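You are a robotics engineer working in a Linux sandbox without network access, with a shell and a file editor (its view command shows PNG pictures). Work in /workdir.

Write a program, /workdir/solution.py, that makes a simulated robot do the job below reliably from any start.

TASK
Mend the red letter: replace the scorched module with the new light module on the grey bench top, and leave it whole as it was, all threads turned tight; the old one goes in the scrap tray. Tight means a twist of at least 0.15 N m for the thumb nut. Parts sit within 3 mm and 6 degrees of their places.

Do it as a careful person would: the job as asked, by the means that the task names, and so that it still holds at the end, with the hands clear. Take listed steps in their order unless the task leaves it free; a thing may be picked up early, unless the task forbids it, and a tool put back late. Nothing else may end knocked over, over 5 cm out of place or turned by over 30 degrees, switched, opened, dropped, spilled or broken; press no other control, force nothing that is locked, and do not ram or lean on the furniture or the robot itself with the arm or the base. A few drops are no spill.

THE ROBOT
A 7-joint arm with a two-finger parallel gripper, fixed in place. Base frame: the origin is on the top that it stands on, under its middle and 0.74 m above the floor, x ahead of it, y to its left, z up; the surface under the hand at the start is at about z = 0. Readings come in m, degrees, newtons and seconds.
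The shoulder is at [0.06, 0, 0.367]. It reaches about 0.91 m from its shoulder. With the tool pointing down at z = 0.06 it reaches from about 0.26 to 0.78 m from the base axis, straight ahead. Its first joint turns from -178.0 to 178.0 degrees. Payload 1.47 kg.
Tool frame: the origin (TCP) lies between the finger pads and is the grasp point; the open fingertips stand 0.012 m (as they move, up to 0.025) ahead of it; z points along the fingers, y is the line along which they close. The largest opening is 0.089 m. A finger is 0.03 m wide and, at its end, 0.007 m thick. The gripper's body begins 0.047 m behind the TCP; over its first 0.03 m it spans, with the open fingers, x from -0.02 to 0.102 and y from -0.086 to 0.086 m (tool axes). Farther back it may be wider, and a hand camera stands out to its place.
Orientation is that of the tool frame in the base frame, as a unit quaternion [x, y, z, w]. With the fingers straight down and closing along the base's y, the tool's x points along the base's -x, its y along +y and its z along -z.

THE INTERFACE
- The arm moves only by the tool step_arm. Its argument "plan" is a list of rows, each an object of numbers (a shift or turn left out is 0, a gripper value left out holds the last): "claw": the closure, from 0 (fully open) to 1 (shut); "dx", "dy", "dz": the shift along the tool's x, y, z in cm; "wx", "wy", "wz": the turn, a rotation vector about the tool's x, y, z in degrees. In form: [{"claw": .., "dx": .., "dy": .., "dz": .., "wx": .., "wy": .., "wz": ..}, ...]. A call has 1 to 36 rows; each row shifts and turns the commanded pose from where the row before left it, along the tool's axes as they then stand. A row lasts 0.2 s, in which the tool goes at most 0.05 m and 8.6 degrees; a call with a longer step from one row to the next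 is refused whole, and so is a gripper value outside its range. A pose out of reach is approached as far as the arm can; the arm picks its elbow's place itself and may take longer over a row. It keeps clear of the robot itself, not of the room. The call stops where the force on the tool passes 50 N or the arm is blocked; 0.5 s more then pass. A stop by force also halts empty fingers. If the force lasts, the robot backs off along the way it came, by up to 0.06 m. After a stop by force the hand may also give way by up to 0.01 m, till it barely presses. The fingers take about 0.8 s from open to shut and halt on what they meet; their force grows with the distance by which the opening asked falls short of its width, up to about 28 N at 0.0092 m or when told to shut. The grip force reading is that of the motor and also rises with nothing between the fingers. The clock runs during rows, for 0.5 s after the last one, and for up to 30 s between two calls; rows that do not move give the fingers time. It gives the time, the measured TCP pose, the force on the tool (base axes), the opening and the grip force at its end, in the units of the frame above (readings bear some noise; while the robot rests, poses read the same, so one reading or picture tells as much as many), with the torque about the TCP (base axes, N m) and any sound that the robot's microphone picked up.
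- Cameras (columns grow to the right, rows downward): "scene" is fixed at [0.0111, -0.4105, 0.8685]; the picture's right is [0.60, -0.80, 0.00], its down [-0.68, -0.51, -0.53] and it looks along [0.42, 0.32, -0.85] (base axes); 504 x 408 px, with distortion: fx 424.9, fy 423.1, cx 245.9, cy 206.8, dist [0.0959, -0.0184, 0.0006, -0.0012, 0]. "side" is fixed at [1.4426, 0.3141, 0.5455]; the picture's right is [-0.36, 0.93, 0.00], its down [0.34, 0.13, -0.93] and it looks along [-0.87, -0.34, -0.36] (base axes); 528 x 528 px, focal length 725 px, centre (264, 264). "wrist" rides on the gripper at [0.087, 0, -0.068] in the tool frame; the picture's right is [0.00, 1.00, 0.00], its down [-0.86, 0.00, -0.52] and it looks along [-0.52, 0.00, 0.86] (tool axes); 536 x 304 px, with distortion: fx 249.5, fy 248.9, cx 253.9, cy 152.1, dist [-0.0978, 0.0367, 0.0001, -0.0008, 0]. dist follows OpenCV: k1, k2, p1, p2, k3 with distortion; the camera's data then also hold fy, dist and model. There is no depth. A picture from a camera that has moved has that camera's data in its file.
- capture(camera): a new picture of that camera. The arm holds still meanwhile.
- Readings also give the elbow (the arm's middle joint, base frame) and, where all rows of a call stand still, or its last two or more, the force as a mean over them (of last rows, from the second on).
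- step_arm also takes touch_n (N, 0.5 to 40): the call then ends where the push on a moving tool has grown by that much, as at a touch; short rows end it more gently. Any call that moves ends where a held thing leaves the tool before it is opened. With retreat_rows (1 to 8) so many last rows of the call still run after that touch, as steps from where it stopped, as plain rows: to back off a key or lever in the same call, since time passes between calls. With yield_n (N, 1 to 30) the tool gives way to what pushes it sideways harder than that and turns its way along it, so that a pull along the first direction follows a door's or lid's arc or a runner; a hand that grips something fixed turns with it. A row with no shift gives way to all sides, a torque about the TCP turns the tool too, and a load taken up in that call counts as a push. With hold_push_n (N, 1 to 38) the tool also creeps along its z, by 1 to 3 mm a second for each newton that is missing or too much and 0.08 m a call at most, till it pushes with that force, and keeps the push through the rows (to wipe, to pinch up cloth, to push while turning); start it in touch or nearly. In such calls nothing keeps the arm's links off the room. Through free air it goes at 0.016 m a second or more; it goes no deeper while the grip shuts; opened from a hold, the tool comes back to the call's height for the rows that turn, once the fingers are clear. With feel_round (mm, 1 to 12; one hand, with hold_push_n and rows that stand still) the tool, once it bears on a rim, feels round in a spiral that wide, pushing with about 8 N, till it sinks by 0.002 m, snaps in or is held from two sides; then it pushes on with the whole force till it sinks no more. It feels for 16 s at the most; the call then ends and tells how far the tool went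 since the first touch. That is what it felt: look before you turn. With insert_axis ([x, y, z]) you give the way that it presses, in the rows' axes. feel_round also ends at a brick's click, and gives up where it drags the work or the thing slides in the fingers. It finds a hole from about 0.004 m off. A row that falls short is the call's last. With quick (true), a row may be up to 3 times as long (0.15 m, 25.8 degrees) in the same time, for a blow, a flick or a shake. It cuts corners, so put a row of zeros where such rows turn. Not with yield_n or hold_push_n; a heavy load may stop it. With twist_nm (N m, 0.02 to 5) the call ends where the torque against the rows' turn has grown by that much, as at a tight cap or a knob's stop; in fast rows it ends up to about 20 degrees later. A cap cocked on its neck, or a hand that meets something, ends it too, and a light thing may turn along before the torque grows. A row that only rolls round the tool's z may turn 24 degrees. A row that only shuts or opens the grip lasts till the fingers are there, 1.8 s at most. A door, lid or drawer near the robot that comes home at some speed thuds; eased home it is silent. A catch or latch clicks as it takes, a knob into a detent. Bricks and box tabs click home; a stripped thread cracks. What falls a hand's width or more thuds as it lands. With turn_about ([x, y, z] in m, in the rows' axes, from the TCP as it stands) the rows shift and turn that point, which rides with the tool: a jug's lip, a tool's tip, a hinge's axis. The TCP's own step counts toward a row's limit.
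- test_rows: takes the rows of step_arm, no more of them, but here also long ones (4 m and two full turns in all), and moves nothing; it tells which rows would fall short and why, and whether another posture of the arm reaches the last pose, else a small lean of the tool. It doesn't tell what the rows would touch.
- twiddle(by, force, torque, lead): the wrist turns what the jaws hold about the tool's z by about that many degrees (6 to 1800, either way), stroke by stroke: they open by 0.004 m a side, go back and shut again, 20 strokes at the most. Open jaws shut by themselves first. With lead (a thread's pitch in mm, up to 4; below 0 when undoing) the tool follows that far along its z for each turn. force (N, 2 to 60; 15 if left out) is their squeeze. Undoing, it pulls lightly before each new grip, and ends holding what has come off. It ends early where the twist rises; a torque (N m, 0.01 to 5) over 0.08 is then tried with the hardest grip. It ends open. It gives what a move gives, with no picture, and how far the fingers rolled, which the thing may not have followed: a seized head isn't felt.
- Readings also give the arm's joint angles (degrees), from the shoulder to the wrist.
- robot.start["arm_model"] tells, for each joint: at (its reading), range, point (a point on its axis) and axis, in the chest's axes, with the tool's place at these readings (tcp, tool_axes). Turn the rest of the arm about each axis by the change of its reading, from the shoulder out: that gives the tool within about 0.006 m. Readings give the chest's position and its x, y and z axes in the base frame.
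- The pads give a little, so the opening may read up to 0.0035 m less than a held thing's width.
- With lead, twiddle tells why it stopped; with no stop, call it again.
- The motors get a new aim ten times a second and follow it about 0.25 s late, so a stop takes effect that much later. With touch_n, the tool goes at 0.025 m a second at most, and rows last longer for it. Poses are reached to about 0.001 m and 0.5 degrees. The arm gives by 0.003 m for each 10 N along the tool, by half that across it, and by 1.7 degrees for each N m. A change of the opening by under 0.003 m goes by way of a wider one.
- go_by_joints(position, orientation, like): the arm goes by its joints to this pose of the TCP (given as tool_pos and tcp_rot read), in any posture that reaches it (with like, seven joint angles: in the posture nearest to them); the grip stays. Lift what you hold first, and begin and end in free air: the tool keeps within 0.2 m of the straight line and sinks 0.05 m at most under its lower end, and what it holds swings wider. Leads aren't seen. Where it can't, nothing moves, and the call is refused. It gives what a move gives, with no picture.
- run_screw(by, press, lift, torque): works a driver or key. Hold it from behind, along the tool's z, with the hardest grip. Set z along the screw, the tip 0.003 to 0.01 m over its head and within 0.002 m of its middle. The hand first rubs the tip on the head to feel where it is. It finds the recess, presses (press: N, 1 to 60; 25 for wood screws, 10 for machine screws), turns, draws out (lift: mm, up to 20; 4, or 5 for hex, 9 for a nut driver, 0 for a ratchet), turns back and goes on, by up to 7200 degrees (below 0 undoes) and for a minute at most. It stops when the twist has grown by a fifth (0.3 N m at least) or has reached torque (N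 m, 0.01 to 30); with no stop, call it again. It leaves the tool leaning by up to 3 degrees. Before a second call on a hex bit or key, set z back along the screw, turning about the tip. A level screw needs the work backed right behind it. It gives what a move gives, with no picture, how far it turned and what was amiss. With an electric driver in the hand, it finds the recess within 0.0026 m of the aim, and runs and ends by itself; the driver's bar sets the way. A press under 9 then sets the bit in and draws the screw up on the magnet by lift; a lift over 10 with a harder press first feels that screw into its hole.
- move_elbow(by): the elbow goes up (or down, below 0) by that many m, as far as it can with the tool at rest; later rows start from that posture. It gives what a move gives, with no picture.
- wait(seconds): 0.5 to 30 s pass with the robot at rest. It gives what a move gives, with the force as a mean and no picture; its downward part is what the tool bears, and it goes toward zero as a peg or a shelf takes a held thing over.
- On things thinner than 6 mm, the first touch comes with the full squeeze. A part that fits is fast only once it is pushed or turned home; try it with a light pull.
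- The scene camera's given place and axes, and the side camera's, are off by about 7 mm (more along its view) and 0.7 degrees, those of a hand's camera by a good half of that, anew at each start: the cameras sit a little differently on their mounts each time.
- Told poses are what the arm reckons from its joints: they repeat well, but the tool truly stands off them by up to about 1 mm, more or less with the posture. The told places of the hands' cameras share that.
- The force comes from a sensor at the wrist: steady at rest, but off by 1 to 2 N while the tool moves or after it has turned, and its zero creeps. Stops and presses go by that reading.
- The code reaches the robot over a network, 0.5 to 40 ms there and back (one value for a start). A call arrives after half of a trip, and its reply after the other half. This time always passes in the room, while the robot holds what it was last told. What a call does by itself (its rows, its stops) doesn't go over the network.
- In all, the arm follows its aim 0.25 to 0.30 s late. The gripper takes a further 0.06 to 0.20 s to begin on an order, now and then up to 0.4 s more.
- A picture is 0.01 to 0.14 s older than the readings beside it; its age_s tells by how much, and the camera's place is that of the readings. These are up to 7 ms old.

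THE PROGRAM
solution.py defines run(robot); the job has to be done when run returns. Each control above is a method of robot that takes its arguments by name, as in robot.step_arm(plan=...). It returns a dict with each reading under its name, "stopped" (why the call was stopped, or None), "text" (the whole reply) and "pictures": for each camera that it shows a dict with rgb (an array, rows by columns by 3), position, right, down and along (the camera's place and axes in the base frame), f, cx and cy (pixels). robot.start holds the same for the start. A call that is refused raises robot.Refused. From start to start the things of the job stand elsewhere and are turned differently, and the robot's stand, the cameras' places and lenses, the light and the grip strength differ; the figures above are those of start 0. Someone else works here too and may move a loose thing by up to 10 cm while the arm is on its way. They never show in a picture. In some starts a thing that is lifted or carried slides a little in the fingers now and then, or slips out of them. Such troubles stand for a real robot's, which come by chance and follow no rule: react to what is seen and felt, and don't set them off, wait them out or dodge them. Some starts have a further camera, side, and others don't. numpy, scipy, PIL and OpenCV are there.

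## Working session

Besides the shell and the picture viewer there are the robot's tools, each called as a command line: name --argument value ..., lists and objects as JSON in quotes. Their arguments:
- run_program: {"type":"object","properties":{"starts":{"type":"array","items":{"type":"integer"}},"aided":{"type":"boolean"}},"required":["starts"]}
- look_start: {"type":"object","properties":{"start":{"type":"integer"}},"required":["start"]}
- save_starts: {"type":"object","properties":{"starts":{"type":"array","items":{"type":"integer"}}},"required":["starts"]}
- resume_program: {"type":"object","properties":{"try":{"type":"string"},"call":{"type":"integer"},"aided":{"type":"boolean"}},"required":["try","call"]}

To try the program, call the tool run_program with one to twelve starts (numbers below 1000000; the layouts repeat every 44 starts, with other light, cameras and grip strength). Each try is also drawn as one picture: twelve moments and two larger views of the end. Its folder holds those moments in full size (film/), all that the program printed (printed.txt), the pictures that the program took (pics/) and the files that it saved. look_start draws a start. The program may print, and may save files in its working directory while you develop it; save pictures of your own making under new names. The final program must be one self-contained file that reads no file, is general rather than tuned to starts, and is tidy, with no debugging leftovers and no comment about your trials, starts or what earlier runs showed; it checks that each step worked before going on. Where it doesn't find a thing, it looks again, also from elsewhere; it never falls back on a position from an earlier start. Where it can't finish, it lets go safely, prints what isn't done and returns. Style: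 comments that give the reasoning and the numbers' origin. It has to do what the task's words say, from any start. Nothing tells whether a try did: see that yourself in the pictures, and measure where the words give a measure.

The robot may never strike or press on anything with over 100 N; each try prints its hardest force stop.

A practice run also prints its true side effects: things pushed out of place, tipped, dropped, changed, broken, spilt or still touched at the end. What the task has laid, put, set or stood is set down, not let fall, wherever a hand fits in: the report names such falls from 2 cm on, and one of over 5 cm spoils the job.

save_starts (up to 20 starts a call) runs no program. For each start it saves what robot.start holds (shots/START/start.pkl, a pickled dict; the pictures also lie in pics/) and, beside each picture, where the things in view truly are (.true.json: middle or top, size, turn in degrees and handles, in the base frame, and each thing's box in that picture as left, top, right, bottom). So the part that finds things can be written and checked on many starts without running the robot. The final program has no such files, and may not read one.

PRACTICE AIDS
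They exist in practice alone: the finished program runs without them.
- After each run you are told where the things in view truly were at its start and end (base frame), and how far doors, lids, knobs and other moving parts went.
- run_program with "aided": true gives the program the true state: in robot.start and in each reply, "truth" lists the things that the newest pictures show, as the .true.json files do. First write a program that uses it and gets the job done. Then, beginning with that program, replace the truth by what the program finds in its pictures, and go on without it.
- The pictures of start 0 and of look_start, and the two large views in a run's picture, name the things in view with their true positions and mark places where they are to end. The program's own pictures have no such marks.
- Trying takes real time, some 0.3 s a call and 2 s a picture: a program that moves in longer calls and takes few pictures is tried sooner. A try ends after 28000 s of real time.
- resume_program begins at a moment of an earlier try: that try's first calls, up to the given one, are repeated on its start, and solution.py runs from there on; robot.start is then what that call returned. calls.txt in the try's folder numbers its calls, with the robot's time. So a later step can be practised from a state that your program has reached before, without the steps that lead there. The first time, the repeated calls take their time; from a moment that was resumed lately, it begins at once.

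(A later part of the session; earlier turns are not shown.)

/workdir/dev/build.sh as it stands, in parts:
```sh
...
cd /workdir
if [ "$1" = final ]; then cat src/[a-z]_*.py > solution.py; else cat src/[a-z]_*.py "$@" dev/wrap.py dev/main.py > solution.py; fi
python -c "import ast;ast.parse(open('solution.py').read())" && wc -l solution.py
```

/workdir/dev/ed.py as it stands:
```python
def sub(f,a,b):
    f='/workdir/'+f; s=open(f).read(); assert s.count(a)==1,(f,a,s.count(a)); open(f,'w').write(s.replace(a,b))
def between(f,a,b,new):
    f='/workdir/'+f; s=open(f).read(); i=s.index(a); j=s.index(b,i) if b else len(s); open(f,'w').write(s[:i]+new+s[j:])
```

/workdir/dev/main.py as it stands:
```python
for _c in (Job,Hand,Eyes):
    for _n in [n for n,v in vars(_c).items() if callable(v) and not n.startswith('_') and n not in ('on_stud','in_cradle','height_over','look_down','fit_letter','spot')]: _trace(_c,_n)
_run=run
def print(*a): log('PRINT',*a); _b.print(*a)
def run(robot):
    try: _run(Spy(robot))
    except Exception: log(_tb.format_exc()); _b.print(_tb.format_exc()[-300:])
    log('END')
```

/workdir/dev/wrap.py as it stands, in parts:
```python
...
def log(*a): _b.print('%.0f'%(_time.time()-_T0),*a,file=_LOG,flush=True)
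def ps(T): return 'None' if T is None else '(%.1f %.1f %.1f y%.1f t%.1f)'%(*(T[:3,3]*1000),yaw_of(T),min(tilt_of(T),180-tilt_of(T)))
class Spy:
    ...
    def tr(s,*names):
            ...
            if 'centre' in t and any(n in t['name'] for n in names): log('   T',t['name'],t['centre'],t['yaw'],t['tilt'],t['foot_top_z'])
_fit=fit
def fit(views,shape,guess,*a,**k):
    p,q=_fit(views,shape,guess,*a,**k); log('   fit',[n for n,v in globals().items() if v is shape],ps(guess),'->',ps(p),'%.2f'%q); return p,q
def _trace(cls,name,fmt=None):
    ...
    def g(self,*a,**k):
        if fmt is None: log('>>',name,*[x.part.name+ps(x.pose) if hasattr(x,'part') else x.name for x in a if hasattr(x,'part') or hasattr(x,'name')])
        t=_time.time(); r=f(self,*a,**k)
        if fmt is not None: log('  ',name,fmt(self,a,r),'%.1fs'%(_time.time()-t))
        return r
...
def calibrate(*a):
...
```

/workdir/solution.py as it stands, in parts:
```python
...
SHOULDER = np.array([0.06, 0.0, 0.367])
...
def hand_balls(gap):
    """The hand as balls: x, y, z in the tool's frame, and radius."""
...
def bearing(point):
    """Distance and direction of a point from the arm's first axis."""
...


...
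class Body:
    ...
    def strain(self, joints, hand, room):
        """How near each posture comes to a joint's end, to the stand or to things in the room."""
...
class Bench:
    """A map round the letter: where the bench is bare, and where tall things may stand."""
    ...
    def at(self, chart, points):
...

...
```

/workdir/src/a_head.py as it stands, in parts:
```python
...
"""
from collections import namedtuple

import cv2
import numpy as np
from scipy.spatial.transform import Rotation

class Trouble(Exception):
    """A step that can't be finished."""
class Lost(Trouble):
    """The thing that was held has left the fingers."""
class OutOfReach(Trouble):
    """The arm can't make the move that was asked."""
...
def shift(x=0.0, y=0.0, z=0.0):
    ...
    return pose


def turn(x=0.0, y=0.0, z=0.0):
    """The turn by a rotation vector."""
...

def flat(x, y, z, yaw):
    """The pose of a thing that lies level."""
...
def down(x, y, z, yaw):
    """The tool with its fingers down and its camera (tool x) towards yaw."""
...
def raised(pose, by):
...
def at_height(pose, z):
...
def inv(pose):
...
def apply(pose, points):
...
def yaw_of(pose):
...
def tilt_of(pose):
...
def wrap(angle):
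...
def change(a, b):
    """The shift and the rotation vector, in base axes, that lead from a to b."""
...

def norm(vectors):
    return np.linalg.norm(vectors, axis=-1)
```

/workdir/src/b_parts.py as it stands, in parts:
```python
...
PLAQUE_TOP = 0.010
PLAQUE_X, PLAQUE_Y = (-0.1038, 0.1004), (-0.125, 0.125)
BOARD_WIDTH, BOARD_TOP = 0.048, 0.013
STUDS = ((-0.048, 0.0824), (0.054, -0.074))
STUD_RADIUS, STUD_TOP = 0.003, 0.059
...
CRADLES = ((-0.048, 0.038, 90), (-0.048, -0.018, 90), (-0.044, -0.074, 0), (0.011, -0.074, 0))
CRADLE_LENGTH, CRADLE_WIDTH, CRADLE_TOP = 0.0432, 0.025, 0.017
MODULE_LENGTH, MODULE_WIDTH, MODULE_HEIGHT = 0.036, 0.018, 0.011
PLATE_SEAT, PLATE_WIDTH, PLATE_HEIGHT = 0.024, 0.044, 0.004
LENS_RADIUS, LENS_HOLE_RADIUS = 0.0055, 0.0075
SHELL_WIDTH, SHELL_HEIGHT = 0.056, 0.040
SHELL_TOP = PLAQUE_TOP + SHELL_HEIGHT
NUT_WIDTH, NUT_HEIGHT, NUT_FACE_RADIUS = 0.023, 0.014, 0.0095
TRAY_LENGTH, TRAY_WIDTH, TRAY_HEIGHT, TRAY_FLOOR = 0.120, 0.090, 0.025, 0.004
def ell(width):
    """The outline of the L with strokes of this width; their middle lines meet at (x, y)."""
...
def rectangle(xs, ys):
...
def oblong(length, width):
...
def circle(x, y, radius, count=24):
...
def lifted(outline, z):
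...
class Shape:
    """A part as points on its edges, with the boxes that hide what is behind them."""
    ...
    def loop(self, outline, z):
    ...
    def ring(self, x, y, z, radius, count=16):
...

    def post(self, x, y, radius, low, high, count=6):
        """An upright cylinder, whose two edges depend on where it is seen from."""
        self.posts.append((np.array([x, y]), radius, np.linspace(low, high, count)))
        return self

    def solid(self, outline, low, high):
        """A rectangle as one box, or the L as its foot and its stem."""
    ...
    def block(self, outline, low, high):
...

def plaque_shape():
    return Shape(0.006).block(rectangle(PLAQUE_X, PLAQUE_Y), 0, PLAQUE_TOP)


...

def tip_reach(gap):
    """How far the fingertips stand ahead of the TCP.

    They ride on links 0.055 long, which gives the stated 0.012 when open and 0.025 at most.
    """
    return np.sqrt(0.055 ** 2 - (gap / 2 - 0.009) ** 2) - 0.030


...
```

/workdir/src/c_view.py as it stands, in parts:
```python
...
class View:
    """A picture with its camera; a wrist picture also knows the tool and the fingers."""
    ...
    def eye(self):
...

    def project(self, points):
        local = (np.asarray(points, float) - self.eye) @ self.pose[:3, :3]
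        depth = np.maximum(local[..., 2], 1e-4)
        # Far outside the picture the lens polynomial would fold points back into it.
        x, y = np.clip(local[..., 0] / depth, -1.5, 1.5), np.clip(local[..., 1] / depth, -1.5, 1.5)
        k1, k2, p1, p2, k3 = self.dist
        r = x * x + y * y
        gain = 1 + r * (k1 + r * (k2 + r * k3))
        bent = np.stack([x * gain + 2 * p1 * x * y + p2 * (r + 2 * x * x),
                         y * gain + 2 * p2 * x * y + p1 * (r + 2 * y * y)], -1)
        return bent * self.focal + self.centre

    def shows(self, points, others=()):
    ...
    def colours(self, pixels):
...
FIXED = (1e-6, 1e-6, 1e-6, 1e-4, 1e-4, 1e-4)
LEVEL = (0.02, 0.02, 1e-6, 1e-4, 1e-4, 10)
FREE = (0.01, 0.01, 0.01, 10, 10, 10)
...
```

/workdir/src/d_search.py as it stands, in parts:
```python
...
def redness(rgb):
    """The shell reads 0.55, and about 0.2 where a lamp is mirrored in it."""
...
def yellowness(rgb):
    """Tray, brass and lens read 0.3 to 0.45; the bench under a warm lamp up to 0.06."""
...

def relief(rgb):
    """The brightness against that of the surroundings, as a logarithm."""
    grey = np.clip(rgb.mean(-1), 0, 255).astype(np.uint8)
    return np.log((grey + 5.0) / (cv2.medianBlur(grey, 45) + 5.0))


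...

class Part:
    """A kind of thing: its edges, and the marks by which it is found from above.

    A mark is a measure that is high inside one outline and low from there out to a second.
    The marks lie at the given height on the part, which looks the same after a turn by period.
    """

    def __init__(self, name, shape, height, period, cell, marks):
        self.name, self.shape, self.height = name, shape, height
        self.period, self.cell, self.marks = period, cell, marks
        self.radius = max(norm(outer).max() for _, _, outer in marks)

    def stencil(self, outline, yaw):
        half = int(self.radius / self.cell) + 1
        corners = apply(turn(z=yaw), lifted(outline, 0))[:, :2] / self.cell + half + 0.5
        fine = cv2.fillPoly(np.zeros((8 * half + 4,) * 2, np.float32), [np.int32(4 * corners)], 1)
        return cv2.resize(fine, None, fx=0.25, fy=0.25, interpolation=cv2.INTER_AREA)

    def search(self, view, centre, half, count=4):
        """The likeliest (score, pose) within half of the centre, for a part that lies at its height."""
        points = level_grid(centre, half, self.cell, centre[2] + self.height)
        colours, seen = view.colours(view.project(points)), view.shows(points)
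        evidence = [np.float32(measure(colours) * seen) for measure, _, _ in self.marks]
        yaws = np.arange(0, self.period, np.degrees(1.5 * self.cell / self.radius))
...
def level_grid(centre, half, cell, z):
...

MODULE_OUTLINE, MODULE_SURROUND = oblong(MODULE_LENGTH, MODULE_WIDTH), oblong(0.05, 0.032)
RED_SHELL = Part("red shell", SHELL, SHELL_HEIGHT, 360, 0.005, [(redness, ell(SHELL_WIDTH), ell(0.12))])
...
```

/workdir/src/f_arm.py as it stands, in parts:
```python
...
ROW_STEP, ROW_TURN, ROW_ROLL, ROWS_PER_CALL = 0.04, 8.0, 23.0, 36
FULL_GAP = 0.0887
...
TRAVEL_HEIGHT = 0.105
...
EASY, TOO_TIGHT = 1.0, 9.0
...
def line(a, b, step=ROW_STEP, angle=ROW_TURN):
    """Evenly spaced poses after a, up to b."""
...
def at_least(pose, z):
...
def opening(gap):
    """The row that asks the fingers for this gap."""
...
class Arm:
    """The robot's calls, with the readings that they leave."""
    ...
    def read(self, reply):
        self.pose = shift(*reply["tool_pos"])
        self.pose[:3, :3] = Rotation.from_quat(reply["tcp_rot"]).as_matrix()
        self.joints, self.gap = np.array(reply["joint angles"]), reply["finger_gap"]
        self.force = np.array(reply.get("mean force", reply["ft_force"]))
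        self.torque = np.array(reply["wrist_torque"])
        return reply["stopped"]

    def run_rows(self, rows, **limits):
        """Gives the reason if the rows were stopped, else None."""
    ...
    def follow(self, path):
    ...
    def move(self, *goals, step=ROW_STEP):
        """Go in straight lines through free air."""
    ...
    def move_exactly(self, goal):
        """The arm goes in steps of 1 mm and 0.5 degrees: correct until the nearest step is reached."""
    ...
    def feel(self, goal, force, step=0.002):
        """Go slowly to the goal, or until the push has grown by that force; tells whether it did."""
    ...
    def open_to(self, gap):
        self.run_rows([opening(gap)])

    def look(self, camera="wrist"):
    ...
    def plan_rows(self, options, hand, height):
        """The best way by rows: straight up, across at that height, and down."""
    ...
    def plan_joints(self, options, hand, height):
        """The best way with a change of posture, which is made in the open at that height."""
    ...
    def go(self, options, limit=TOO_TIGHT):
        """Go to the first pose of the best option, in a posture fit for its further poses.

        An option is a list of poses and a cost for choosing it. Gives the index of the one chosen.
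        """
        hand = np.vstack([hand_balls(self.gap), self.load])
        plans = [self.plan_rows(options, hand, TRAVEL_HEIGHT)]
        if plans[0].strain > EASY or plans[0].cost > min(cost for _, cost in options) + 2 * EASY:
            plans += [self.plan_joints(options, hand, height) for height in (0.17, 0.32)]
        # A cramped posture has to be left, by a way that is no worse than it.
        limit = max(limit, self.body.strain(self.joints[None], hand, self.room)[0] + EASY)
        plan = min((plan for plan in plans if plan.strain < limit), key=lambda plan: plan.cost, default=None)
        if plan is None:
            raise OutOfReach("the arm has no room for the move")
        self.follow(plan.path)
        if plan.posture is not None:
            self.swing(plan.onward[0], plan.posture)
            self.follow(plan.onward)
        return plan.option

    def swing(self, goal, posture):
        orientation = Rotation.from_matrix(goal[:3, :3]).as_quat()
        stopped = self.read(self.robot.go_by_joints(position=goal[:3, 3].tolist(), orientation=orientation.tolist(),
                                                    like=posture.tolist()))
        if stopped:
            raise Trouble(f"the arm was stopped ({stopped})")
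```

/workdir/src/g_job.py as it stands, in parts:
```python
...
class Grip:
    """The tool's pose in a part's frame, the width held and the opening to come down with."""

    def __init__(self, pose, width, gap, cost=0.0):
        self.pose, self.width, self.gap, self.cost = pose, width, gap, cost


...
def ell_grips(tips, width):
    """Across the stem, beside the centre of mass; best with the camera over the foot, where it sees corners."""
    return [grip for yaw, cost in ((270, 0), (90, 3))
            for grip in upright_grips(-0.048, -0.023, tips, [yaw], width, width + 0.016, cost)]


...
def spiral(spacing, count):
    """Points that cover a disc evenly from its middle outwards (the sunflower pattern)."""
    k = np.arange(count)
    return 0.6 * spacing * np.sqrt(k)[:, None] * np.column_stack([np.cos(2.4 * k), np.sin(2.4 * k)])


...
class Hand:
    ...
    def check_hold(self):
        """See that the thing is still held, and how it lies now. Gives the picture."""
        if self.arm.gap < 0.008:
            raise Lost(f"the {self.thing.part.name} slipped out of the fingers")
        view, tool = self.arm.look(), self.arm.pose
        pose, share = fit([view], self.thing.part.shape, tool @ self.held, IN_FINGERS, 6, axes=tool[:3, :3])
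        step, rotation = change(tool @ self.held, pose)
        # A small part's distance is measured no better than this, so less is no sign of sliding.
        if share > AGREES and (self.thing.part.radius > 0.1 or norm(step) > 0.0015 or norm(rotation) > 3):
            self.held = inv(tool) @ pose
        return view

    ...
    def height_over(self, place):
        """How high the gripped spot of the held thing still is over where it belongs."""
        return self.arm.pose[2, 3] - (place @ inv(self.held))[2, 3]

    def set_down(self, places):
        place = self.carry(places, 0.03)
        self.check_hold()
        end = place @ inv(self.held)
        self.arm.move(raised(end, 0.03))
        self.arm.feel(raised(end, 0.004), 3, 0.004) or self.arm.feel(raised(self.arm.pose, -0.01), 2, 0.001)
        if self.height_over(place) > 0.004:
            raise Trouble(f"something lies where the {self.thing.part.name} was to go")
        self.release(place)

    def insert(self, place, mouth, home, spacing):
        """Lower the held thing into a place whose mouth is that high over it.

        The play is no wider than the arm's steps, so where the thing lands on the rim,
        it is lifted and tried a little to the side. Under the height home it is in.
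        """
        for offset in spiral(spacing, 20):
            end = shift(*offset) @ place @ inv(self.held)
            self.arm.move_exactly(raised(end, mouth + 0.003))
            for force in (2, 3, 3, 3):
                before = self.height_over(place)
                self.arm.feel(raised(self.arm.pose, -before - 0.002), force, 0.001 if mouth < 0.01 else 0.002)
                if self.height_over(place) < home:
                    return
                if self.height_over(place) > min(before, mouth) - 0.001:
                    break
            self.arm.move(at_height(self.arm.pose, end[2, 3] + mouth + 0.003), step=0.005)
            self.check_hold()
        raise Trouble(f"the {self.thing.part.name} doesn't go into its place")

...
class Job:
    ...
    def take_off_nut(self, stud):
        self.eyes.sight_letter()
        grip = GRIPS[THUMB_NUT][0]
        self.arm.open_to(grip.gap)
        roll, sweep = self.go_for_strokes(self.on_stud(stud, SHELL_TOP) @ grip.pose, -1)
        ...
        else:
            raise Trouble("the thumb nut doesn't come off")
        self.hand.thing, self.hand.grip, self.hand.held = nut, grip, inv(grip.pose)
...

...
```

View /workdir/dev/m.png

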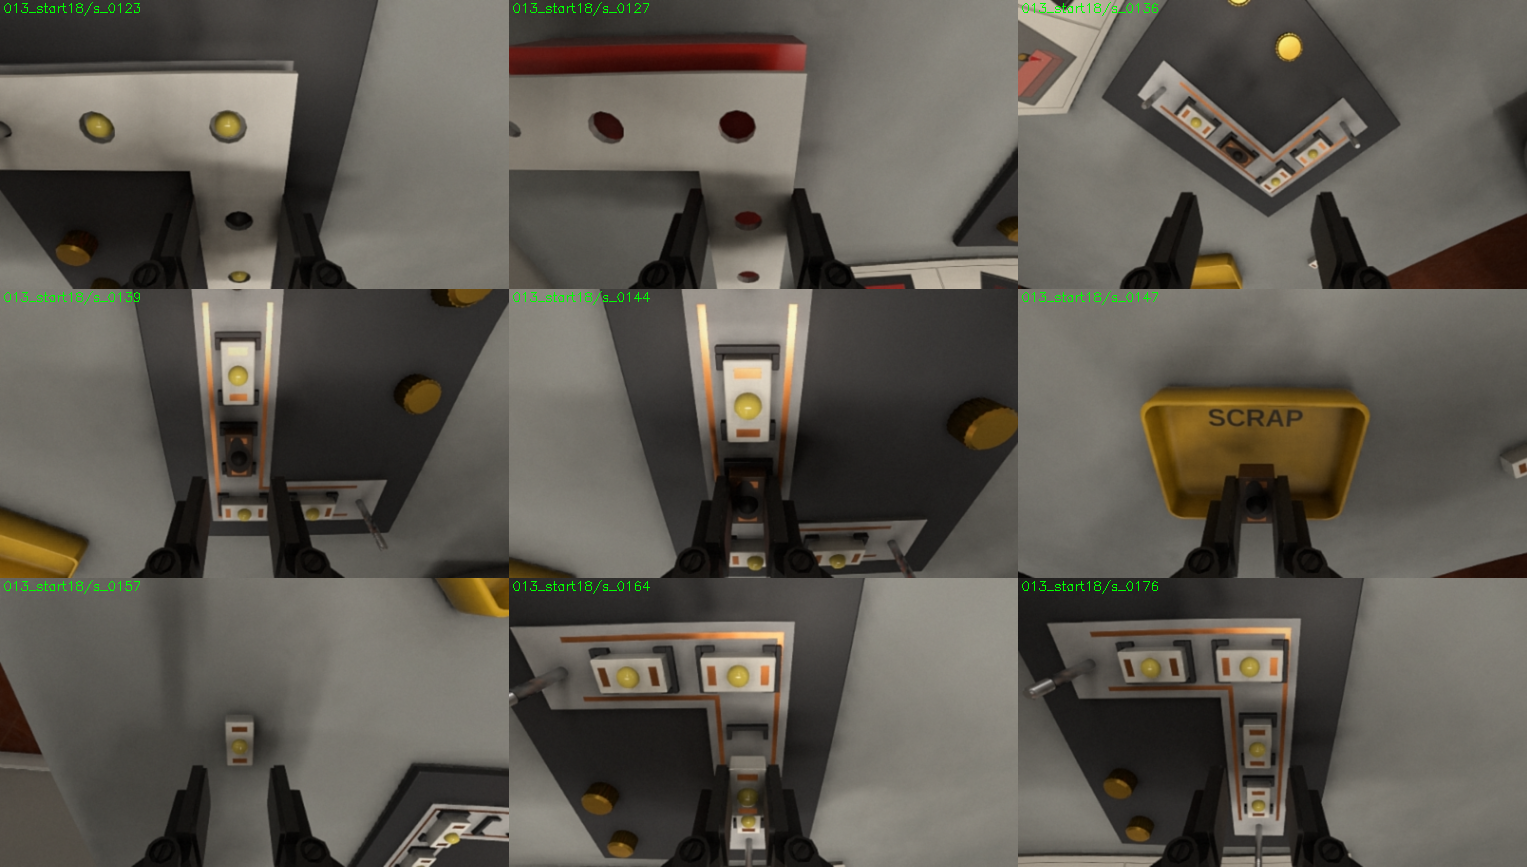

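```bash
cd /workdir; cp -r src /tmp/src_v1; rm src/g_job.py
python - <<'E'
exec(open('dev/ed.py').read())
f='src/b_parts.py'
between(f,"def plaque_shape():","def tip_reach",'''class Drum(Shape):
    """The silhouette of a cylinder: its two sides, and the outer half of each end."""

    def __init__(self, radius, height):
        super().__init__(1)
        self.height = height
        self.ring(0, 0, 0, radius).ring(0, 0, height, radius).post(0, 0, radius, 0.2 * height, 0.8 * height, 4)

    def edges(self, eye):
        points, tangents = super().edges(eye)
        side_seen = np.sum(points[:, :2] * (eye - points)[:, :2], 1) > 0
        end_seen = np.where(points[:, 2] > 0, eye[2] > self.height, eye[2] < 0)
        outer = (side_seen != end_seen) | (tangents[:, 2] > 0)
        return points[outer], tangents[outer]


def plaque_shape():
    """The plaque with its circuit board and studs."""
    shape = Shape(0.006).block(rectangle(PLAQUE_X, PLAQUE_Y), 0, PLAQUE_TOP)
    shape.loop(ell(BOARD_WIDTH), BOARD_TOP).solid(ell(BOARD_WIDTH), PLAQUE_TOP, BOARD_TOP)
    for x, y in STUDS:
        shape.post(x, y, STUD_RADIUS, PLATE_SEAT + 0.008, STUD_TOP - 0.003)
        # The box lies just within the stud, so that it doesn't hide the stud's own edges.
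        shape.solid(oblong(1.4 * STUD_RADIUS, 1.4 * STUD_RADIUS) + (x, y), BOARD_TOP, STUD_TOP)
    return shape


def plate_shape():
    shape = Shape(0.004).loop(ell(PLATE_WIDTH), PLATE_HEIGHT).solid(ell(PLATE_WIDTH), 0, PLATE_HEIGHT)
    for x, y, _ in CRADLES:
        shape.ring(x, y, PLATE_HEIGHT, LENS_HOLE_RADIUS, 12)
    return shape


def tray_shape():
    outline, x, y = oblong(TRAY_LENGTH, TRAY_WIDTH), TRAY_LENGTH / 2, TRAY_WIDTH / 2
    shape = Shape(0.008).loop(outline, TRAY_HEIGHT).solid(outline, 0, TRAY_FLOOR)
    for side in (-1, 1):
        shape.solid(oblong(TRAY_FLOOR, TRAY_WIDTH) + (side * (x - TRAY_FLOOR / 2), 0), 0, TRAY_HEIGHT)
        shape.solid(oblong(TRAY_LENGTH, TRAY_FLOOR) + (0, side * (y - TRAY_FLOOR / 2)), 0, TRAY_HEIGHT)
    return shape


MODULE_OUTLINE = oblong(MODULE_LENGTH, MODULE_WIDTH)
PLAQUE, PLATE, TRAY = plaque_shape(), plate_shape(), tray_shape()
SHELL = Shape(0.004).block(ell(SHELL_WIDTH), 0, SHELL_HEIGHT)
# Of the small parts only the upper face stands out in the hand's shadow.
MODULE = Shape(0.002).loop(MODULE_OUTLINE, MODULE_HEIGHT).solid(MODULE_OUTLINE, 0, MODULE_HEIGHT)
NUT = Shape(1).ring(0, 0, NUT_HEIGHT, NUT_FACE_RADIUS, 32).solid(oblong(NUT_WIDTH, NUT_WIDTH), 0, NUT_HEIGHT)


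''')
sub(f,"CRADLE_LENGTH, CRADLE_WIDTH, CRADLE_TOP = 0.0432, 0.025, 0.017","CRADLE_TOP = 0.017")
sub(f,'''    def post(self''','''    def post(self''')
f='src/d_search.py'
sub(f,'''def relief(rgb):''','''def brownness(rgb):
    """Scorched plastic is 0.25 warmer than the greys round it, yet neither red nor yellow."""
    warmth = (rgb[..., 0] - rgb[..., 2]) / (rgb[..., 0] + rgb[..., 2] + 20)
    return np.interp(warmth - np.median(warmth), (0.05, 0.15), (0, 1)) * (1 - redness(rgb)) * (1 - yellowness(rgb))


def relief(rgb):''')
between(f,"class Part:","    def stencil",'''class Part:
    """A kind of thing: its edges, its outline and height, and the marks by which it is found from above.

    A mark is a measure that is high inside one outline and low from there out to a second.
    The part looks the same after a turn by period.
    """

    def __init__(self, name, shape, outline, height, period, marks):
        self.name, self.shape, self.height, self.period, self.marks = name, shape, height, period, marks
        self.corners = np.vstack([lifted(outline, 0), lifted(outline, height)])
        self.middle = np.array([0, 0, height / 2])
        self.small = norm(outline).max() < 0.03
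        self.cell = 0.002 if self.small else 0.005
        self.radius = max(norm(outer).max() for _, _, outer in marks or [(None, None, outline)])

''')
between(f,"MODULE_OUTLINE, MODULE_SURROUND",None,'''MODULE_SURROUND, TRAY_OUTLINE = oblong(0.05, 0.032), oblong(TRAY_LENGTH, TRAY_WIDTH)
LETTER = Part("letter", PLAQUE, rectangle(PLAQUE_X, PLAQUE_Y), PLAQUE_TOP, 360, [])
RED_SHELL = Part("red shell", SHELL, ell(SHELL_WIDTH), SHELL_HEIGHT, 360, [(redness, ell(SHELL_WIDTH), ell(0.12))])
REFLECTOR = Part("reflector plate", PLATE, ell(PLATE_WIDTH), PLATE_HEIGHT, 360,
                 [(paleness, ell(PLATE_WIDTH), ell(0.06))])
LIGHT_MODULE = Part("light module", MODULE, MODULE_OUTLINE, MODULE_HEIGHT, 180,
                    [(paleness, MODULE_OUTLINE, MODULE_SURROUND),
                     (yellowness, circle(0, 0, LENS_RADIUS), MODULE_SURROUND)])
SCORCHED_MODULE = Part("scorched module", MODULE, MODULE_OUTLINE, MODULE_HEIGHT, 180,
                       [(darkness, MODULE_OUTLINE, MODULE_SURROUND)])
THUMB_NUT = Part("thumb nut", NUT, circle(0, 0, NUT_WIDTH / 2), NUT_HEIGHT, 1,
                 [(yellowness, circle(0, 0, NUT_FACE_RADIUS), circle(0, 0, 0.022))])
SCRAP_TRAY = Part("scrap tray", TRAY, TRAY_OUTLINE, TRAY_HEIGHT, 180, [(yellowness, TRAY_OUTLINE, oblong(0.17, 0.14))])


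# ---------------------------------------------------------------- small things that have fallen

def blobs(views, measure, centre, half, solids):
    """Places that have the colour from every side and aren't part of a known solid; the largest first."""
    points = np.stack([level_grid(centre, half, 0.0025, z) for z in np.arange(-0.02, 0.1, 0.004)])
    coloured = []
    for view in views:
        pixels = np.float32(view.project(points)).reshape(len(points), -1, 2)
        coloured.append(cv2.remap(np.float32(measure(view.smooth)), pixels, None, cv2.INTER_LINEAR) > 0.5)
    coloured = np.reshape(coloured, (len(views), *points.shape[:-1]))
    inside = coloured.sum(0) >= 2
    for view, agrees in zip(views, coloured):
        inside[inside] = agrees[inside] | ~view.shows(np.maximum(points[inside], (-9, -9, CRADLE_TOP)), solids)
    labels, count = ndimage.label(inside)
    sizes = np.bincount(labels.ravel())
    middles = [points[labels == k].mean(0) for k in sorted(range(1, count + 1), key=lambda k: -sizes[k])[:20]
               if sizes[k] > 12]
    return [middle for middle in middles if all(shape.distance(pose, middle) > 0.0035 for shape, pose in solids)]


# How a fallen part is told: the colours that give it away; the measure in which its outline is
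# sought, if not in the picture itself; for each way of lying, a shape and the part's pose in that
# shape's frame; and a colour at a height on its axis, which shows which end is which.
Signs = namedtuple("Signs", "colours tint attitudes end_colour end_height")
NUT_DRUM = Drum(NUT_WIDTH / 2, NUT_HEIGHT)
MODULE_FACES = [(Shape(0.002).loop(MODULE_OUTLINE, 0), np.eye(4), shift(z=-MODULE_HEIGHT)),
                (Shape(0.002).loop(oblong(MODULE_LENGTH, MODULE_HEIGHT), 0), np.eye(4),
                 turn(x=90) @ shift(0, -MODULE_WIDTH / 2, -MODULE_HEIGHT / 2))]
SIGNS = {LIGHT_MODULE: Signs((yellowness, paleness), None, MODULE_FACES, yellowness, MODULE_HEIGHT + 0.002),
         SCORCHED_MODULE: Signs((brownness, darkness), None, MODULE_FACES, darkness, MODULE_HEIGHT + 0.002),
         THUMB_NUT: Signs((yellowness,), yellowness,
                          [(NUT_DRUM, turn(x=tip) @ shift(z=-NUT_HEIGHT / 2), np.eye(4)) for tip in (0, 90)],
                          darkness, 0)}


def fallen_pose(views, part, point, solids):
    """How a small part lies at a point, and the share of its edges that agree."""
    signs = SIGNS[part]
    outlined = [view.tinted(signs.tint) for view in views] if signs.tint else views
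    fits = [(*fit(outlined, shape, flat(*point, yaw) @ lying, FREE, 10, solids), within)
            for shape, lying, within in signs.attitudes for yaw in range(0, 180, 20)]
    pose, share, within = max(fits, key=lambda result: result[1])

    def end_shown(pose):
        end = apply(pose, [(0, 0, signs.end_height)])
        facing = [view for view in views if (view.eye - end[0]) @ (end[0] - apply(pose, part.middle)) > 0]
        return sum(view.tinted(signs.end_colour).colours(view.project(end)).mean() for view in facing)

    turned_over = shift(*part.middle) @ turn(x=180) @ shift(*-part.middle)
    return max((pose @ within, pose @ within @ turned_over), key=end_shown), share


''')
sub('src/a_head.py','from scipy.spatial','from scipy import ndimage\nfrom scipy.spatial')
sub('src/a_head.py','from collections import namedtuple\n','from collections import namedtuple\nfrom copy import copy\nfrom functools import partial\n')
sub('src/c_view.py','''    def project(self''','''    def tinted(self, measure):
        """The same view, showing a colour measure in shades of grey."""
        view = copy(self)
        view.smooth = np.repeat(np.float32(100 * measure(self.smooth))[..., None], 3, -1)
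        return view

    def project(self''')
sub('src/a_head.py','''def norm(vectors):
    return np.linalg.norm(vectors, axis=-1)
''','''def norm(vectors):
    return np.linalg.norm(vectors, axis=-1)


def apart(a, b):
    """The level distance between two poses."""
    return norm(a[:2, 3] - b[:2, 3])
''')
f='src/f_arm.py'
sub(f,'''        self.force = np.array(reply.get("mean force", reply["ft_force"]))
        self.torque = np.array(reply["wrist_torque"])
        return''','''        if "left the tool" in (reply["stopped"] or ""):
            raise Lost("what was held slipped out of the fingers")
        return''')
between(f,'''        hand = np.vstack([hand_balls(self.gap), self.load])''','''    def swing(''','''        hand = np.vstack([hand_balls(self.gap), self.load])
        # The arm may place its elbow otherwise than foreseen, or refuse: then plan anew from where it is.
        for heights in ((0.17, 0.32), (0.22,), (0.27,)):
            plans = [self.plan_rows(options, hand, TRAVEL_HEIGHT)] if len(heights) > 1 else []
            if not plans or plans[0].strain > EASY or plans[0].cost > min(cost for _, cost in options) + 2 * EASY:
                plans += [self.plan_joints(options, hand, height) for height in heights]
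            # A cramped posture has to be left, by a way that is no worse than it.
            bound = max(limit, self.body.strain(self.joints[None], hand, self.room)[0] + EASY)
            plans = [plan for plan in plans if plan.strain < bound]
            if plans:
                try:
                    return self.carry_out(min(plans, key=lambda plan: plan.cost))
                except (OutOfReach, self.robot.Refused):
                    continue
        raise OutOfReach("the arm has no room for the move")

    def carry_out(self, plan):
        self.follow(plan.path)
        if plan.posture is not None:
            self.swing(plan.onward[0], plan.posture)
            self.follow(plan.onward)
        return plan.option

''')
E
cat > src/g_eyes.py <<'E'
# ---------------------------------------------------------------- what is known

class Thing:
    """A part, with its seat: its pose on what carries it (another thing, the arm, or None for the bench)."""

    def __init__(self, part, base=None, seat=None):
        self.part, self.base, self.seat = part, base, seat

    @property
    def pose(self):
        return self.seat if self.base is None else self.base.pose @ self.seat

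    @pose.setter
    def pose(self, pose):
        self.seat = pose if self.base is None else inv(self.base.pose) @ pose

    def hand_to(self, base):
        self.base, self.pose = base, self.pose

    @property
    def upright(self):
        return tilt_of(self.pose) < 2


class Scene:
    """The things of the job, as they were last seen or left."""

    def __init__(self):
        self.letter, self.tray, self.new_module = Thing(LETTER), Thing(SCRAP_TRAY), Thing(LIGHT_MODULE)
        self.modules = [Thing(LIGHT_MODULE, self.letter, flat(x, y, BOARD_TOP, yaw)) for x, y, yaw in CRADLES]
        self.plate = Thing(REFLECTOR, self.letter, shift(z=PLATE_SEAT))
        self.shell = Thing(RED_SHELL, self.letter, shift(z=PLAQUE_TOP))
        self.nuts = [Thing(THUMB_NUT, self.letter, shift(*stud, SHELL_TOP)) for stud in STUDS]
        self.bench = None

    def solids(self, but):
        """The (shape, pose) of all other things whose places are known."""
        things = [self.letter, self.tray, self.new_module, *self.modules, self.plate, self.shell, *self.nuts]
        return [(thing.part.shape, thing.pose) for thing in things if thing is not but and thing.seat is not None]

    def distance(self, points, but):
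        """How far points are from the bench and from all other things."""
        return np.min([points[..., 2], *(shape.distance(pose, points) for shape, pose in self.solids(but))], axis=0)

    def settled(self, thing, pose):
        """A measured pose, made exact if it is within the measuring error of standing level on something."""
        if tilt_of(pose) > (8 if thing.part.small else 1.5):
            return pose
        pose = flat(*pose[:3, 3], yaw_of(pose))
        below = self.distance(apply(raised(pose, 0.003), lifted(thing.part.shape.points[:, :2], 0)), thing).min()
        return raised(pose, 0.003 - below) if 0 < below < 0.006 else pose

    def free_places(self, thing, yaws, margin):
        """The nearest places where the thing lies that far from all else on the bench, within easy reach."""
        outline = lifted(thing.part.shape.points[::3, :2], 0)
        middles = level_grid(self.letter.pose[:3, 3], 0.44, 0.02, 0).reshape(-1, 3)
        found = []
        for yaw in yaws:
            turned = turn(z=yaw_of(thing.pose) + yaw)
            room = self.bench.at(self.bench.elbow_room, middles[:, None] + apply(turned, outline)).min(1)
            found += [(3 * norm(middle[:2] - thing.pose[:2, 3]) + abs(yaw) / 400, shift(*middle) @ turned)
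                      for middle in middles[room > margin] if 0.32 < bearing(middle)[0] < 0.64]
        places = []
        for cost, pose in sorted(found, key=lambda entry: entry[0]):
            if (len(places) < 16 and all(apart(pose, other.seat) > 0.05 for other in places)
                    and all(shape.distance(other, apply(pose, outline)).min() > margin
                            for shape, other in self.solids(thing))):
                places.append(Place(pose, cost))
        return places


# A seat for a held thing, the cost of choosing it, and the roll that the hand is to make there.
Place = namedtuple("Place", "seat cost sweep", defaults=(0, 0))


# ---------------------------------------------------------------- looking

SURVEY_HEIGHT = 0.34
# A true match has 0.8 or more of its edge points on edges, a chance one about 0.4.
AGREES = 0.6
# Someone else may move a thing by 0.1.
MOVED_AT_MOST = 0.14


def best(fits):
    return max(fits, key=lambda result: result[1], default=(None, 0))


class Eyes:
    """Finds the things and keeps the scene up to date."""

    def __init__(self, arm, scene):
        self.arm, self.scene = arm, scene
        self.fixed = [camera for camera in arm.robot.start["pictures"] if camera != "wrist"]
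        self.overview = []

    def look_down(self, point, z, roll=None, aside=0.0):
        """A wrist picture from over a point, or as near as the arm has room.

        The roll counts from the camera facing away from the arm's axis; without one, any will do.
        """
        radius, direction = bearing(point)
        yaws = yaw_of(self.arm.pose) + np.arange(0, 360, 45) if roll is None else [direction + roll]
        frame = flat(*SHOULDER[:2], z, direction)
        self.arm.go([([down(*apply(frame, (np.clip(radius, 0.24, 0.62) + out, aside, 0)), yaw)], 10 * abs(out))
                     for yaw in yaws for out in (0, 0.05, -0.07)])
        return self.arm.look()

    def look_round(self, point, z, out):
        """Wrist pictures of a point from four sides, with the tool that far out from it."""
        views = []
        for yaw in bearing(point)[1] + np.array([-135, -45, 45, 135]) * np.sign(self.arm.joints[6] + 1e-3):
            try:
                self.arm.go([([down(*point[:2], z + up, yaw + more) @ shift(x=share * out)],
                              abs(more) / 30 + 1 - share + 20 * up)
                             for more in (0, -25, 25) for share in (1, 0) for up in (0, 0.06)], TOO_TIGHT / 2)
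            except OutOfReach:
                continue
            views.append(self.arm.look())
        return views

    def letter_candidates(self):
        """Places that may be the letter: from the start's pictures, then from further round the robot."""
        views = [View(picture) for picture in self.arm.robot.start["pictures"].values()]
        for direction in (0, -50, 50, -90, 90, None):
            found = [hit for view in views for hit in RED_SHELL.search(view, (0.3, 0, PLAQUE_TOP), 0.75, 2)]
            yield from (pose for score, pose in sorted(found, key=lambda hit: -hit[0]) if score > 0.42)
            if direction is not None:
                point = apply(flat(*SHOULDER[:2], 0, direction), (0.38, 0, 0))
                views = [self.look_down(point, SURVEY_HEIGHT), *map(self.arm.look, self.fixed)]

    def survey(self):
        """Find the letter, map the bench, and learn how the wrist camera sits."""
        self.arm.move(at_least(self.arm.pose, SURVEY_HEIGHT))
        for guess in self.letter_candidates():
            for _ in range(3):
                view = self.look_down(guess[:3, 3], SURVEY_HEIGHT)
                pose, share = best(fit([view], SHELL, hit) for _, hit in RED_SHELL.search(view, guess[:3, 3], 0.35, 2))
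                if share < AGREES:
                    break
                if self.calibrate_on(pose):
                    return
        raise Trouble("the red letter wasn't found")

    def take_overview(self):
        self.overview = [self.look_down(self.scene.letter.pose[:3, 3], SURVEY_HEIGHT, roll)
                         for roll in (-135, -45, 45, 135)]

    def map_bench(self):
        self.scene.bench = Bench(self.overview, self.scene.letter.pose)
        self.arm.room = self.scene.bench.distance

    def calibrate_on(self, shell):
        """Come closer by stages, so that each stage's guess is within a few pixels."""
        letter = self.scene.letter
        letter.pose = at_height(shell, 0)
        self.take_overview()
        views, before = list(self.overview), self.arm.mount
        for z, stations in ((SURVEY_HEIGHT, ()), (0.19, ((120, 0.07), (40, -0.08), (-40, 0.08), (-120, -0.07))),
                            (0.12, ((-100, 0), (0, 0), (100, 0)))):
            views += [self.look_down(letter.pose[:3, 3], z, *station) for station in stations]
            self.arm.mount, (shell, letter.pose) = calibrate(views, [(SHELL, shell), (PLAQUE, letter.pose)],
                                                             self.arm.mount)
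            if min(fit([view], SHELL, shell, FIXED, 2)[1] for view in views) < 0.4:
                # The views don't agree: the letter has been moved meanwhile.
                self.arm.mount = before
                return False
            self.map_bench()
        return True

    def confirm(self, view, thing):
        """Measure an upright thing that should be within a few mm of its known place; tells whether it is."""
        part, near, solids = thing.part, thing.pose, self.scene.solids(thing)
        pose, share = fit([view], part.shape, near, LEVEL, 8, solids)
        if share < 0.8:
            pose, share = best([(pose, share), *(fit([view], part.shape, shift(x, y) @ near, LEVEL, 6, solids)
                                                 for x, y in circle(0, 0, 0.003, 6))])
        if share > AGREES:
            thing.pose = pose
        return share > AGREES

    def sight_letter(self):
        """Measure the plaque anew: it lies loose, and creeps by a few mm when it is worked on."""
        scene, letter = self.scene, self.scene.letter
        # Without its covers, the pale circuit board passes for the plate.
        part, seat = next(((thing.part, thing.seat[2, 3]) for thing in (scene.shell, scene.plate)
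                           if thing.base is letter), (REFLECTOR, BOARD_TOP - PLATE_HEIGHT))
        for z, roll in ((0.17, None), (SURVEY_HEIGHT, 45), (0.17, 0), (SURVEY_HEIGHT, -45), (0.17, -60)):
            known = letter.pose
            view = self.look_down(known[:3, 3], z, roll)
            hits = [fit([view], part.shape, hit)[0] for _, hit in part.search(view, raised(known, seat)[:3, 3], 0.3)
                    if apart(hit, known) < MOVED_AT_MOST]
            pose, share = best(fit([view], PLAQUE, at_height(guess, 0), others=[
                (shape, guess @ inv(at_height(known, guess[2, 3])) @ place) for shape, place in scene.solids(letter)])
                for guess in [known, *hits])
            if share > AGREES:
                letter.pose = pose
                if z < SURVEY_HEIGHT and apart(pose, known) < 0.02:
                    return view
        raise Trouble("the letter is no longer found")

    def bench_views(self):
        """Ever more pictures of the bench: those at hand, new ones, and then from other places."""
        yield self.overview
        self.take_overview()
        yield self.overview + [self.arm.look(camera) for camera in self.fixed]
        for point in self.places_round(self.scene.letter.pose[:3, 3], 0.25):
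            yield self.look_round(point, 0.25, 0)

    def places_round(self, middle, radius):
        bench = self.scene.bench
        return [point for point in lifted(circle(*middle[:2], radius, 6), 0) if bench.at(bench.inside_tall, point) < 0]

    def find_on_bench(self, thing):
        """Find a thing that stands upright somewhere on the bench."""
        part, letter, bench = thing.part, self.scene.letter.pose, self.scene.bench
        for views in self.bench_views():
            hits = [hit for view in views for hit in part.search(view, letter[:3, 3], 0.55, 6)]
            tried = []
            for _, guess in sorted(hits, key=lambda hit: -hit[0]):
                # The leaflet shows the parts too, and the letter has modules of its own.
                place = guess[:3, 3]
                if (bench.at(bench.inside_tall, place) > 0.01 or PLAQUE.distance(letter, place) < 0.005
                        or any(apart(guess, other) < 0.03 for other in tried) or len(tried) > 3):
                    continue
                tried.append(guess)
                try:
                    view = self.look_down(place, 0.15)
                except OutOfReach:
                    continue
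                pose, share = best(fit([view], part.shape, hit, LEVEL, 8, self.scene.solids(thing))
                                   for _, hit in part.search(view, place, 0.04 + 2 * part.radius)
                                   if apart(hit, guess) < 0.04)
                if share > AGREES:
                    thing.base, thing.seat = None, pose
                    return
        raise Trouble(f"the {part.name} wasn't found")

    def poses_of_large(self, thing, point):
        """Fits for a large thing round a point, perhaps lying tilted on top of others."""
        views, part = self.look_round(point, 0.3, 0), thing.part
        hits = [(*hit, view) for view in views for z in (0, 0.025, 0.05)
                for hit in part.search(view, (*point[:2], z), 0.3, 2) if apart(hit[1], shift(*point)) < 0.2]
        # One view gives the outline its place in the picture; all of them then give its height and tilt.
        guesses = [fit([view], part.shape, hit, FREE, 10)[0] for _, hit, view in sorted(hits, key=lambda h: -h[0])[:12]]
        yield best(fit(views, part.shape, guess, FREE, 14) for guess in guesses)

    def poses_of_small(self, thing, point):
        """Fits for a small thing round a point, lying any way up: one for each place that has its colour."""
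        views, solids, bench, tried = self.look_round(point, 0.2, 0.03), self.scene.solids(thing), self.scene.bench, []
        for measure in SIGNS[thing.part].colours:
            for place in blobs(views, measure, point, 0.16, solids)[:3] if len(views) > 1 else []:
                if bench.at(bench.inside_tall, place) < 0.01 and all(norm(place - other) > 0.005 for other in tried):
                    tried.append(place)
                    close = self.look_round(place, TRAVEL_HEIGHT, 0.05)
                    yield fallen_pose(close if len(close) > 2 else close + views, thing.part, place, solids)

    def find_loose(self, thing):
        """Find a thing that has fallen or been moved: first round its last place, then further off."""
        self.arm.open_to(FULL_GAP)
        last = thing.pose[:3, 3]
        for point in [last, *self.places_round(last, 0.18)]:
            for pose, share in (self.poses_of_small if thing.part.small else self.poses_of_large)(thing, point):
                if share > AGREES:
                    thing.base, thing.seat = None, self.scene.settled(thing, pose)
                    return
        raise Trouble(f"the {thing.part.name} is no longer found")

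    def find_again(self, thing):
        """Find a thing that isn't where it was known; the letter may have been moved with it."""
        letter, known = self.scene.letter, thing.pose
        if letter in (thing, thing.base):
            self.sight_letter()
        if thing is not letter and apart(thing.pose, known) < 0.003:
            self.find_loose(thing)


E
cat > src/h_hand.py <<'E'
# ---------------------------------------------------------------- grips

# The tool's pose in a part's frame, the width held, the cost of choosing it, and the roll to be made there.
Grip = namedtuple("Grip", "pose width cost sweep", defaults=(0, 0))
# The fingers come down this much wider than what they are to hold.
LEEWAY = 0.014
# The look before a grip is taken from this far back, where the fingers don't hide the thing.
HOVER = 0.04
# Leans about the closing line. Leaning towards the camera (above 0), the camera soon meets the bench.
LEANS = (-50, -40, -28, -16, 0, 16, 28)
# Between flat fingers a thing can slide along the tool's x and z, and turn about its y.
IN_FINGERS = (0.01, 0.0005, 0.005, 0.5, 10, 0.5)


def upright_grip(x, y, tips, yaw, width, cost=0.0, sweep=0):
    """A grip from above, with the fingertips that high over the part's underside."""
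    return Grip(down(x, y, tips + tip_reach(width), yaw), width, cost, sweep)


def ell_grips(tips, width):
    """Across the stem, beside the centre of mass; best with the camera over the foot, where it sees corners."""
    return [upright_grip(-0.048, -0.023 + along, tips, yaw, width, cost + 100 * abs(along))
            for yaw, cost in ((270, 0), (90, 3)) for along in (0, 0.03, 0.06)]


def strokes():
    """The rolls at which a stroke on a nut may begin, with its length and the cost of a short one."""
    return [(roll, sweep, 360 / sweep - 2) for roll in range(0, 360, 30) for sweep in (180, 120, 60)]


# The cradles' brackets stand 4 mm high under the fingertips. The plate is so thin that the tips
# go down to its underside.
GRIPS = {THUMB_NUT: [upright_grip(0, 0, 0.003, yaw, NUT_WIDTH) for yaw in range(0, 360, 30)],
         RED_SHELL: ell_grips(0.012, SHELL_WIDTH),
         REFLECTOR: ell_grips(-0.0003, PLATE_WIDTH),
         SCORCHED_MODULE: [upright_grip(0, 0, 0.0053, yaw, MODULE_WIDTH) for yaw in (0, 180)],
         LIGHT_MODULE: [upright_grip(0, 0, 0.0048, yaw, MODULE_WIDTH) for yaw in (0, 180)]}
UNDOING_GRIPS = [upright_grip(0, 0, 0.003, roll, NUT_WIDTH, cost, -sweep) for roll, sweep, cost in strokes()]


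def leaning_grips(thing, to_right):
    """Grips for a small thing that lies tipped over, or where the hand can't get straight above it.

    If it is to be righted, those cost least from which another lean brings it nearest to upright.
    """
    pose, grips = thing.pose, []
    corners, middle = apply(pose, thing.part.corners), apply(pose, thing.part.middle)
    # The fingers lie flat on it at quarter turns from its most level axis.
    axis = pose[:3, 2] if abs(pose[2, 2]) < 0.5 else pose[:3, 0]
    for yaw in range(0, 360, 15):
        for lean in LEANS[1:]:
            # The tips pass its middle by 3.5 mm. Leaning, they hold it near their lower corner.
            tool = (down(*middle, np.degrees(np.arctan2(axis[1], axis[0])) + yaw) @ turn(y=lean)
                    @ shift(0.009 * np.sign(lean), 0, 0.0035 - tip_reach(MODULE_WIDTH)))
            left = min(tilt_of(down(0, 0, 0, 0) @ turn(y=other) @ inv(tool) @ pose) for other in LEANS)
            cost = abs(lean) / 40 + (yaw % 90 > 0) + to_right * max(left - 15, 0) / 10
            grips.append(Grip(inv(pose) @ tool, np.ptp(corners @ tool[:3, 1]), cost))
    return grips


def hand_probes(gap):
    """Balls that must stay clear of the things: fine ones over the fingertips, coarse ones for the rest."""
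    x, y, z = np.meshgrid(np.linspace(-0.015, 0.015, 7), np.outer((-1, 1), gap / 2 + np.array([0, 0.004, 0.008])),
                          tip_reach(gap) - np.array([0, 0.008, 0.016, 0.03]))
    return np.vstack([np.column_stack([x.ravel(), y.ravel(), z.ravel(), 0 * z.ravel()]), hand_balls(gap)[4:]])


def visit(end, back, sweep):
    """The tool's poses when it comes from back to end, rolls by sweep and leaves again."""
    rolled = [end @ turn(z=part * sweep) for part in (0.5, 1)] if sweep else []
    return [back, end, *rolled, *(raised(pose, HOVER) for pose in rolled[1:])]


def spiral(spacing, count):
    """Points that cover a disc evenly from its middle outwards (the sunflower pattern)."""
    k = np.arange(count)
    return 0.6 * spacing * np.sqrt(k)[:, None] * np.column_stack([np.cos(2.4 * k), np.sin(2.4 * k)])


# ---------------------------------------------------------------- picking and placing

class Hand:
    """Picks things up and sets them down. The seat of a held thing is its pose in the tool's frame."""

    def __init__(self, arm, eyes, scene):
        self.arm, self.eyes, self.scene = arm, eyes, scene
        self.thing = None

    def fits_in(self, tool, thing, gap):
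        """Whether the hand is clear of all else there; the tips may just graze what the thing lies on."""
        probes = hand_probes(gap)
        return (self.scene.distance(apply(tool, probes[:, :3]), thing) - probes[:, 3]).min() > -0.0012

    def grasp(self, thing, grips, limit=TOO_TIGHT):
        """Shut the fingers on the thing with the best of the grips. Gives that grip, or None if it missed."""
        grips = [grip for grip in grips if self.fits_in(thing.pose @ grip.pose, thing, grip.width + LEEWAY)]
        if not grips:
            raise OutOfReach(f"the fingers have no room beside the {thing.part.name}")
        self.arm.open_to(min(grip.width for grip in grips) + LEEWAY)
        ends = [thing.pose @ grip.pose for grip in grips]
        grip = grips[self.arm.go([(visit(end, end @ shift(z=-HOVER), grip.sweep), grip.cost)
                                  for end, grip in zip(ends, grips)], limit)]
        self.arm.open_to(grip.width + LEEWAY)
        # It may have been moved while the arm was on its way.
        if not thing.upright or self.eyes.confirm(self.arm.look(), thing):
            end = thing.pose @ grip.pose
            self.arm.move_exactly(end @ shift(z=0.005 - HOVER))
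            if not self.arm.feel(end, 4, 0.004) or norm(change(self.arm.pose, end)[0]) < 0.0025:
                self.arm.open_to(0)
                # A module gripped askew may turn between the fingers until it lies flat on them.
                if (MODULE_HEIGHT if thing.part.small else grip.width) - 0.004 < self.arm.gap < grip.width + 0.004:
                    return grip
                self.arm.open_to(grip.width + LEEWAY)
            self.arm.move(end @ shift(z=-HOVER))
        self.eyes.find_again(thing)
        return None

    def take_over(self, thing):
        self.thing = thing
        thing.hand_to(self.arm)
        if not thing.part.small:
            middles = lifted(np.vstack([np.array(CRADLES)[:, :2], STUDS]), thing.part.height / 2)
            self.arm.load = np.column_stack([apply(thing.seat, middles), [SHELL_WIDTH / 2] * len(middles)])

    def pick(self, thing, grips, limit=TOO_TIGHT):
        """Grasp the thing and lift it; tells whether that worked."""
        if self.grasp(thing, grips, limit) is None:
            return False
        # See how it lies in the shut fingers, while it still rests at its known height.
        if thing.upright:
            self.eyes.confirm(self.arm.look(), thing)
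        self.take_over(thing)
        # Slowly, since shell and plate ride up their studs.
        self.arm.move(raised(self.arm.pose, HOVER), step=0.005)
        return True

    def check_hold(self):
        """See that the thing is still held, and how it lies now. Gives the picture."""
        thing = self.thing
        if self.arm.gap < MODULE_HEIGHT - 0.004:
            raise Lost(f"the {thing.part.name} slipped out of the fingers")
        view, tool = self.arm.look(), self.arm.pose
        # The small parts' tilt can't be measured in one picture.
        slack = np.array(IN_FINGERS) * (1, 1, 1, 1, 0.05 if thing.part.small else 1, 1)
        pose, share = fit([view], thing.part.shape, thing.pose, slack, 6, axes=tool[:3, :3])
        if share < 0.75:
            slid = [tool @ shift(x, 0, z + 0.02) @ turn(y=tip) @ shift(z=-0.02) @ thing.seat
                    for x in (-0.008, -0.004, 0, 0.004, 0.008) for z in (0, 0.005)
                    for tip in ((0,) if thing.part.small else (-12, -6, 0, 6, 12))]
            pose, share = best([(pose, share), *(fit([view], thing.part.shape, guess, slack, 10, axes=tool[:3, :3])
                                                 for guess in slid)])
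        # A small part's distance is measured no better than this, so less is no sign of sliding.
        if share > AGREES and (not thing.part.small or norm(change(thing.pose, pose)[0]) > 0.0018):
            thing.pose = pose
        return view

    def tool_for(self, pose):
        """The tool's pose that brings the held thing to this one."""
        return pose @ inv(self.thing.seat)

    def height_over(self, pose):
        """How high the gripped spot of the held thing still is over where it belongs."""
        return self.arm.pose[2, 3] - self.tool_for(pose)[2, 3]

    def bring(self, base, places, above):
        """Carry the held thing that far above the best of the places on the base. Gives that place."""
        for _ in range(4):
            ends = [self.tool_for(Thing(None, base, place.seat).pose) for place in places]
            place = places[self.arm.go([(visit(end, raised(end, above), place.sweep), place.cost)
                                        for end, place in zip(ends, places)])]
            view = self.check_hold()
            # The base may have been moved while the arm was on its way.
            if base is None or self.eyes.confirm(view, base):
                return place
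            known = base.pose
            self.eyes.find_again(base)
            if apart(base.pose, known) < 0.003:
                base, places = None, [Place(base.pose @ place.seat, 0, place.sweep)]
        raise Trouble(f"the {base.part.name} doesn't stay in place")

    def set_down(self, base, places):
        """Set the held thing down by touch, on another of the places if something is in the way."""
        while places:
            place = self.bring(base, places, 0.03)
            pose = Thing(None, base, place.seat).pose
            end = self.tool_for(pose)
            self.arm.move(raised(end, 0.03))
            if not self.arm.feel(raised(end, 0.005), 3, 0.004):
                self.arm.feel(raised(self.arm.pose, -0.012), 2, 0.001)
            if self.height_over(pose) < 0.008:
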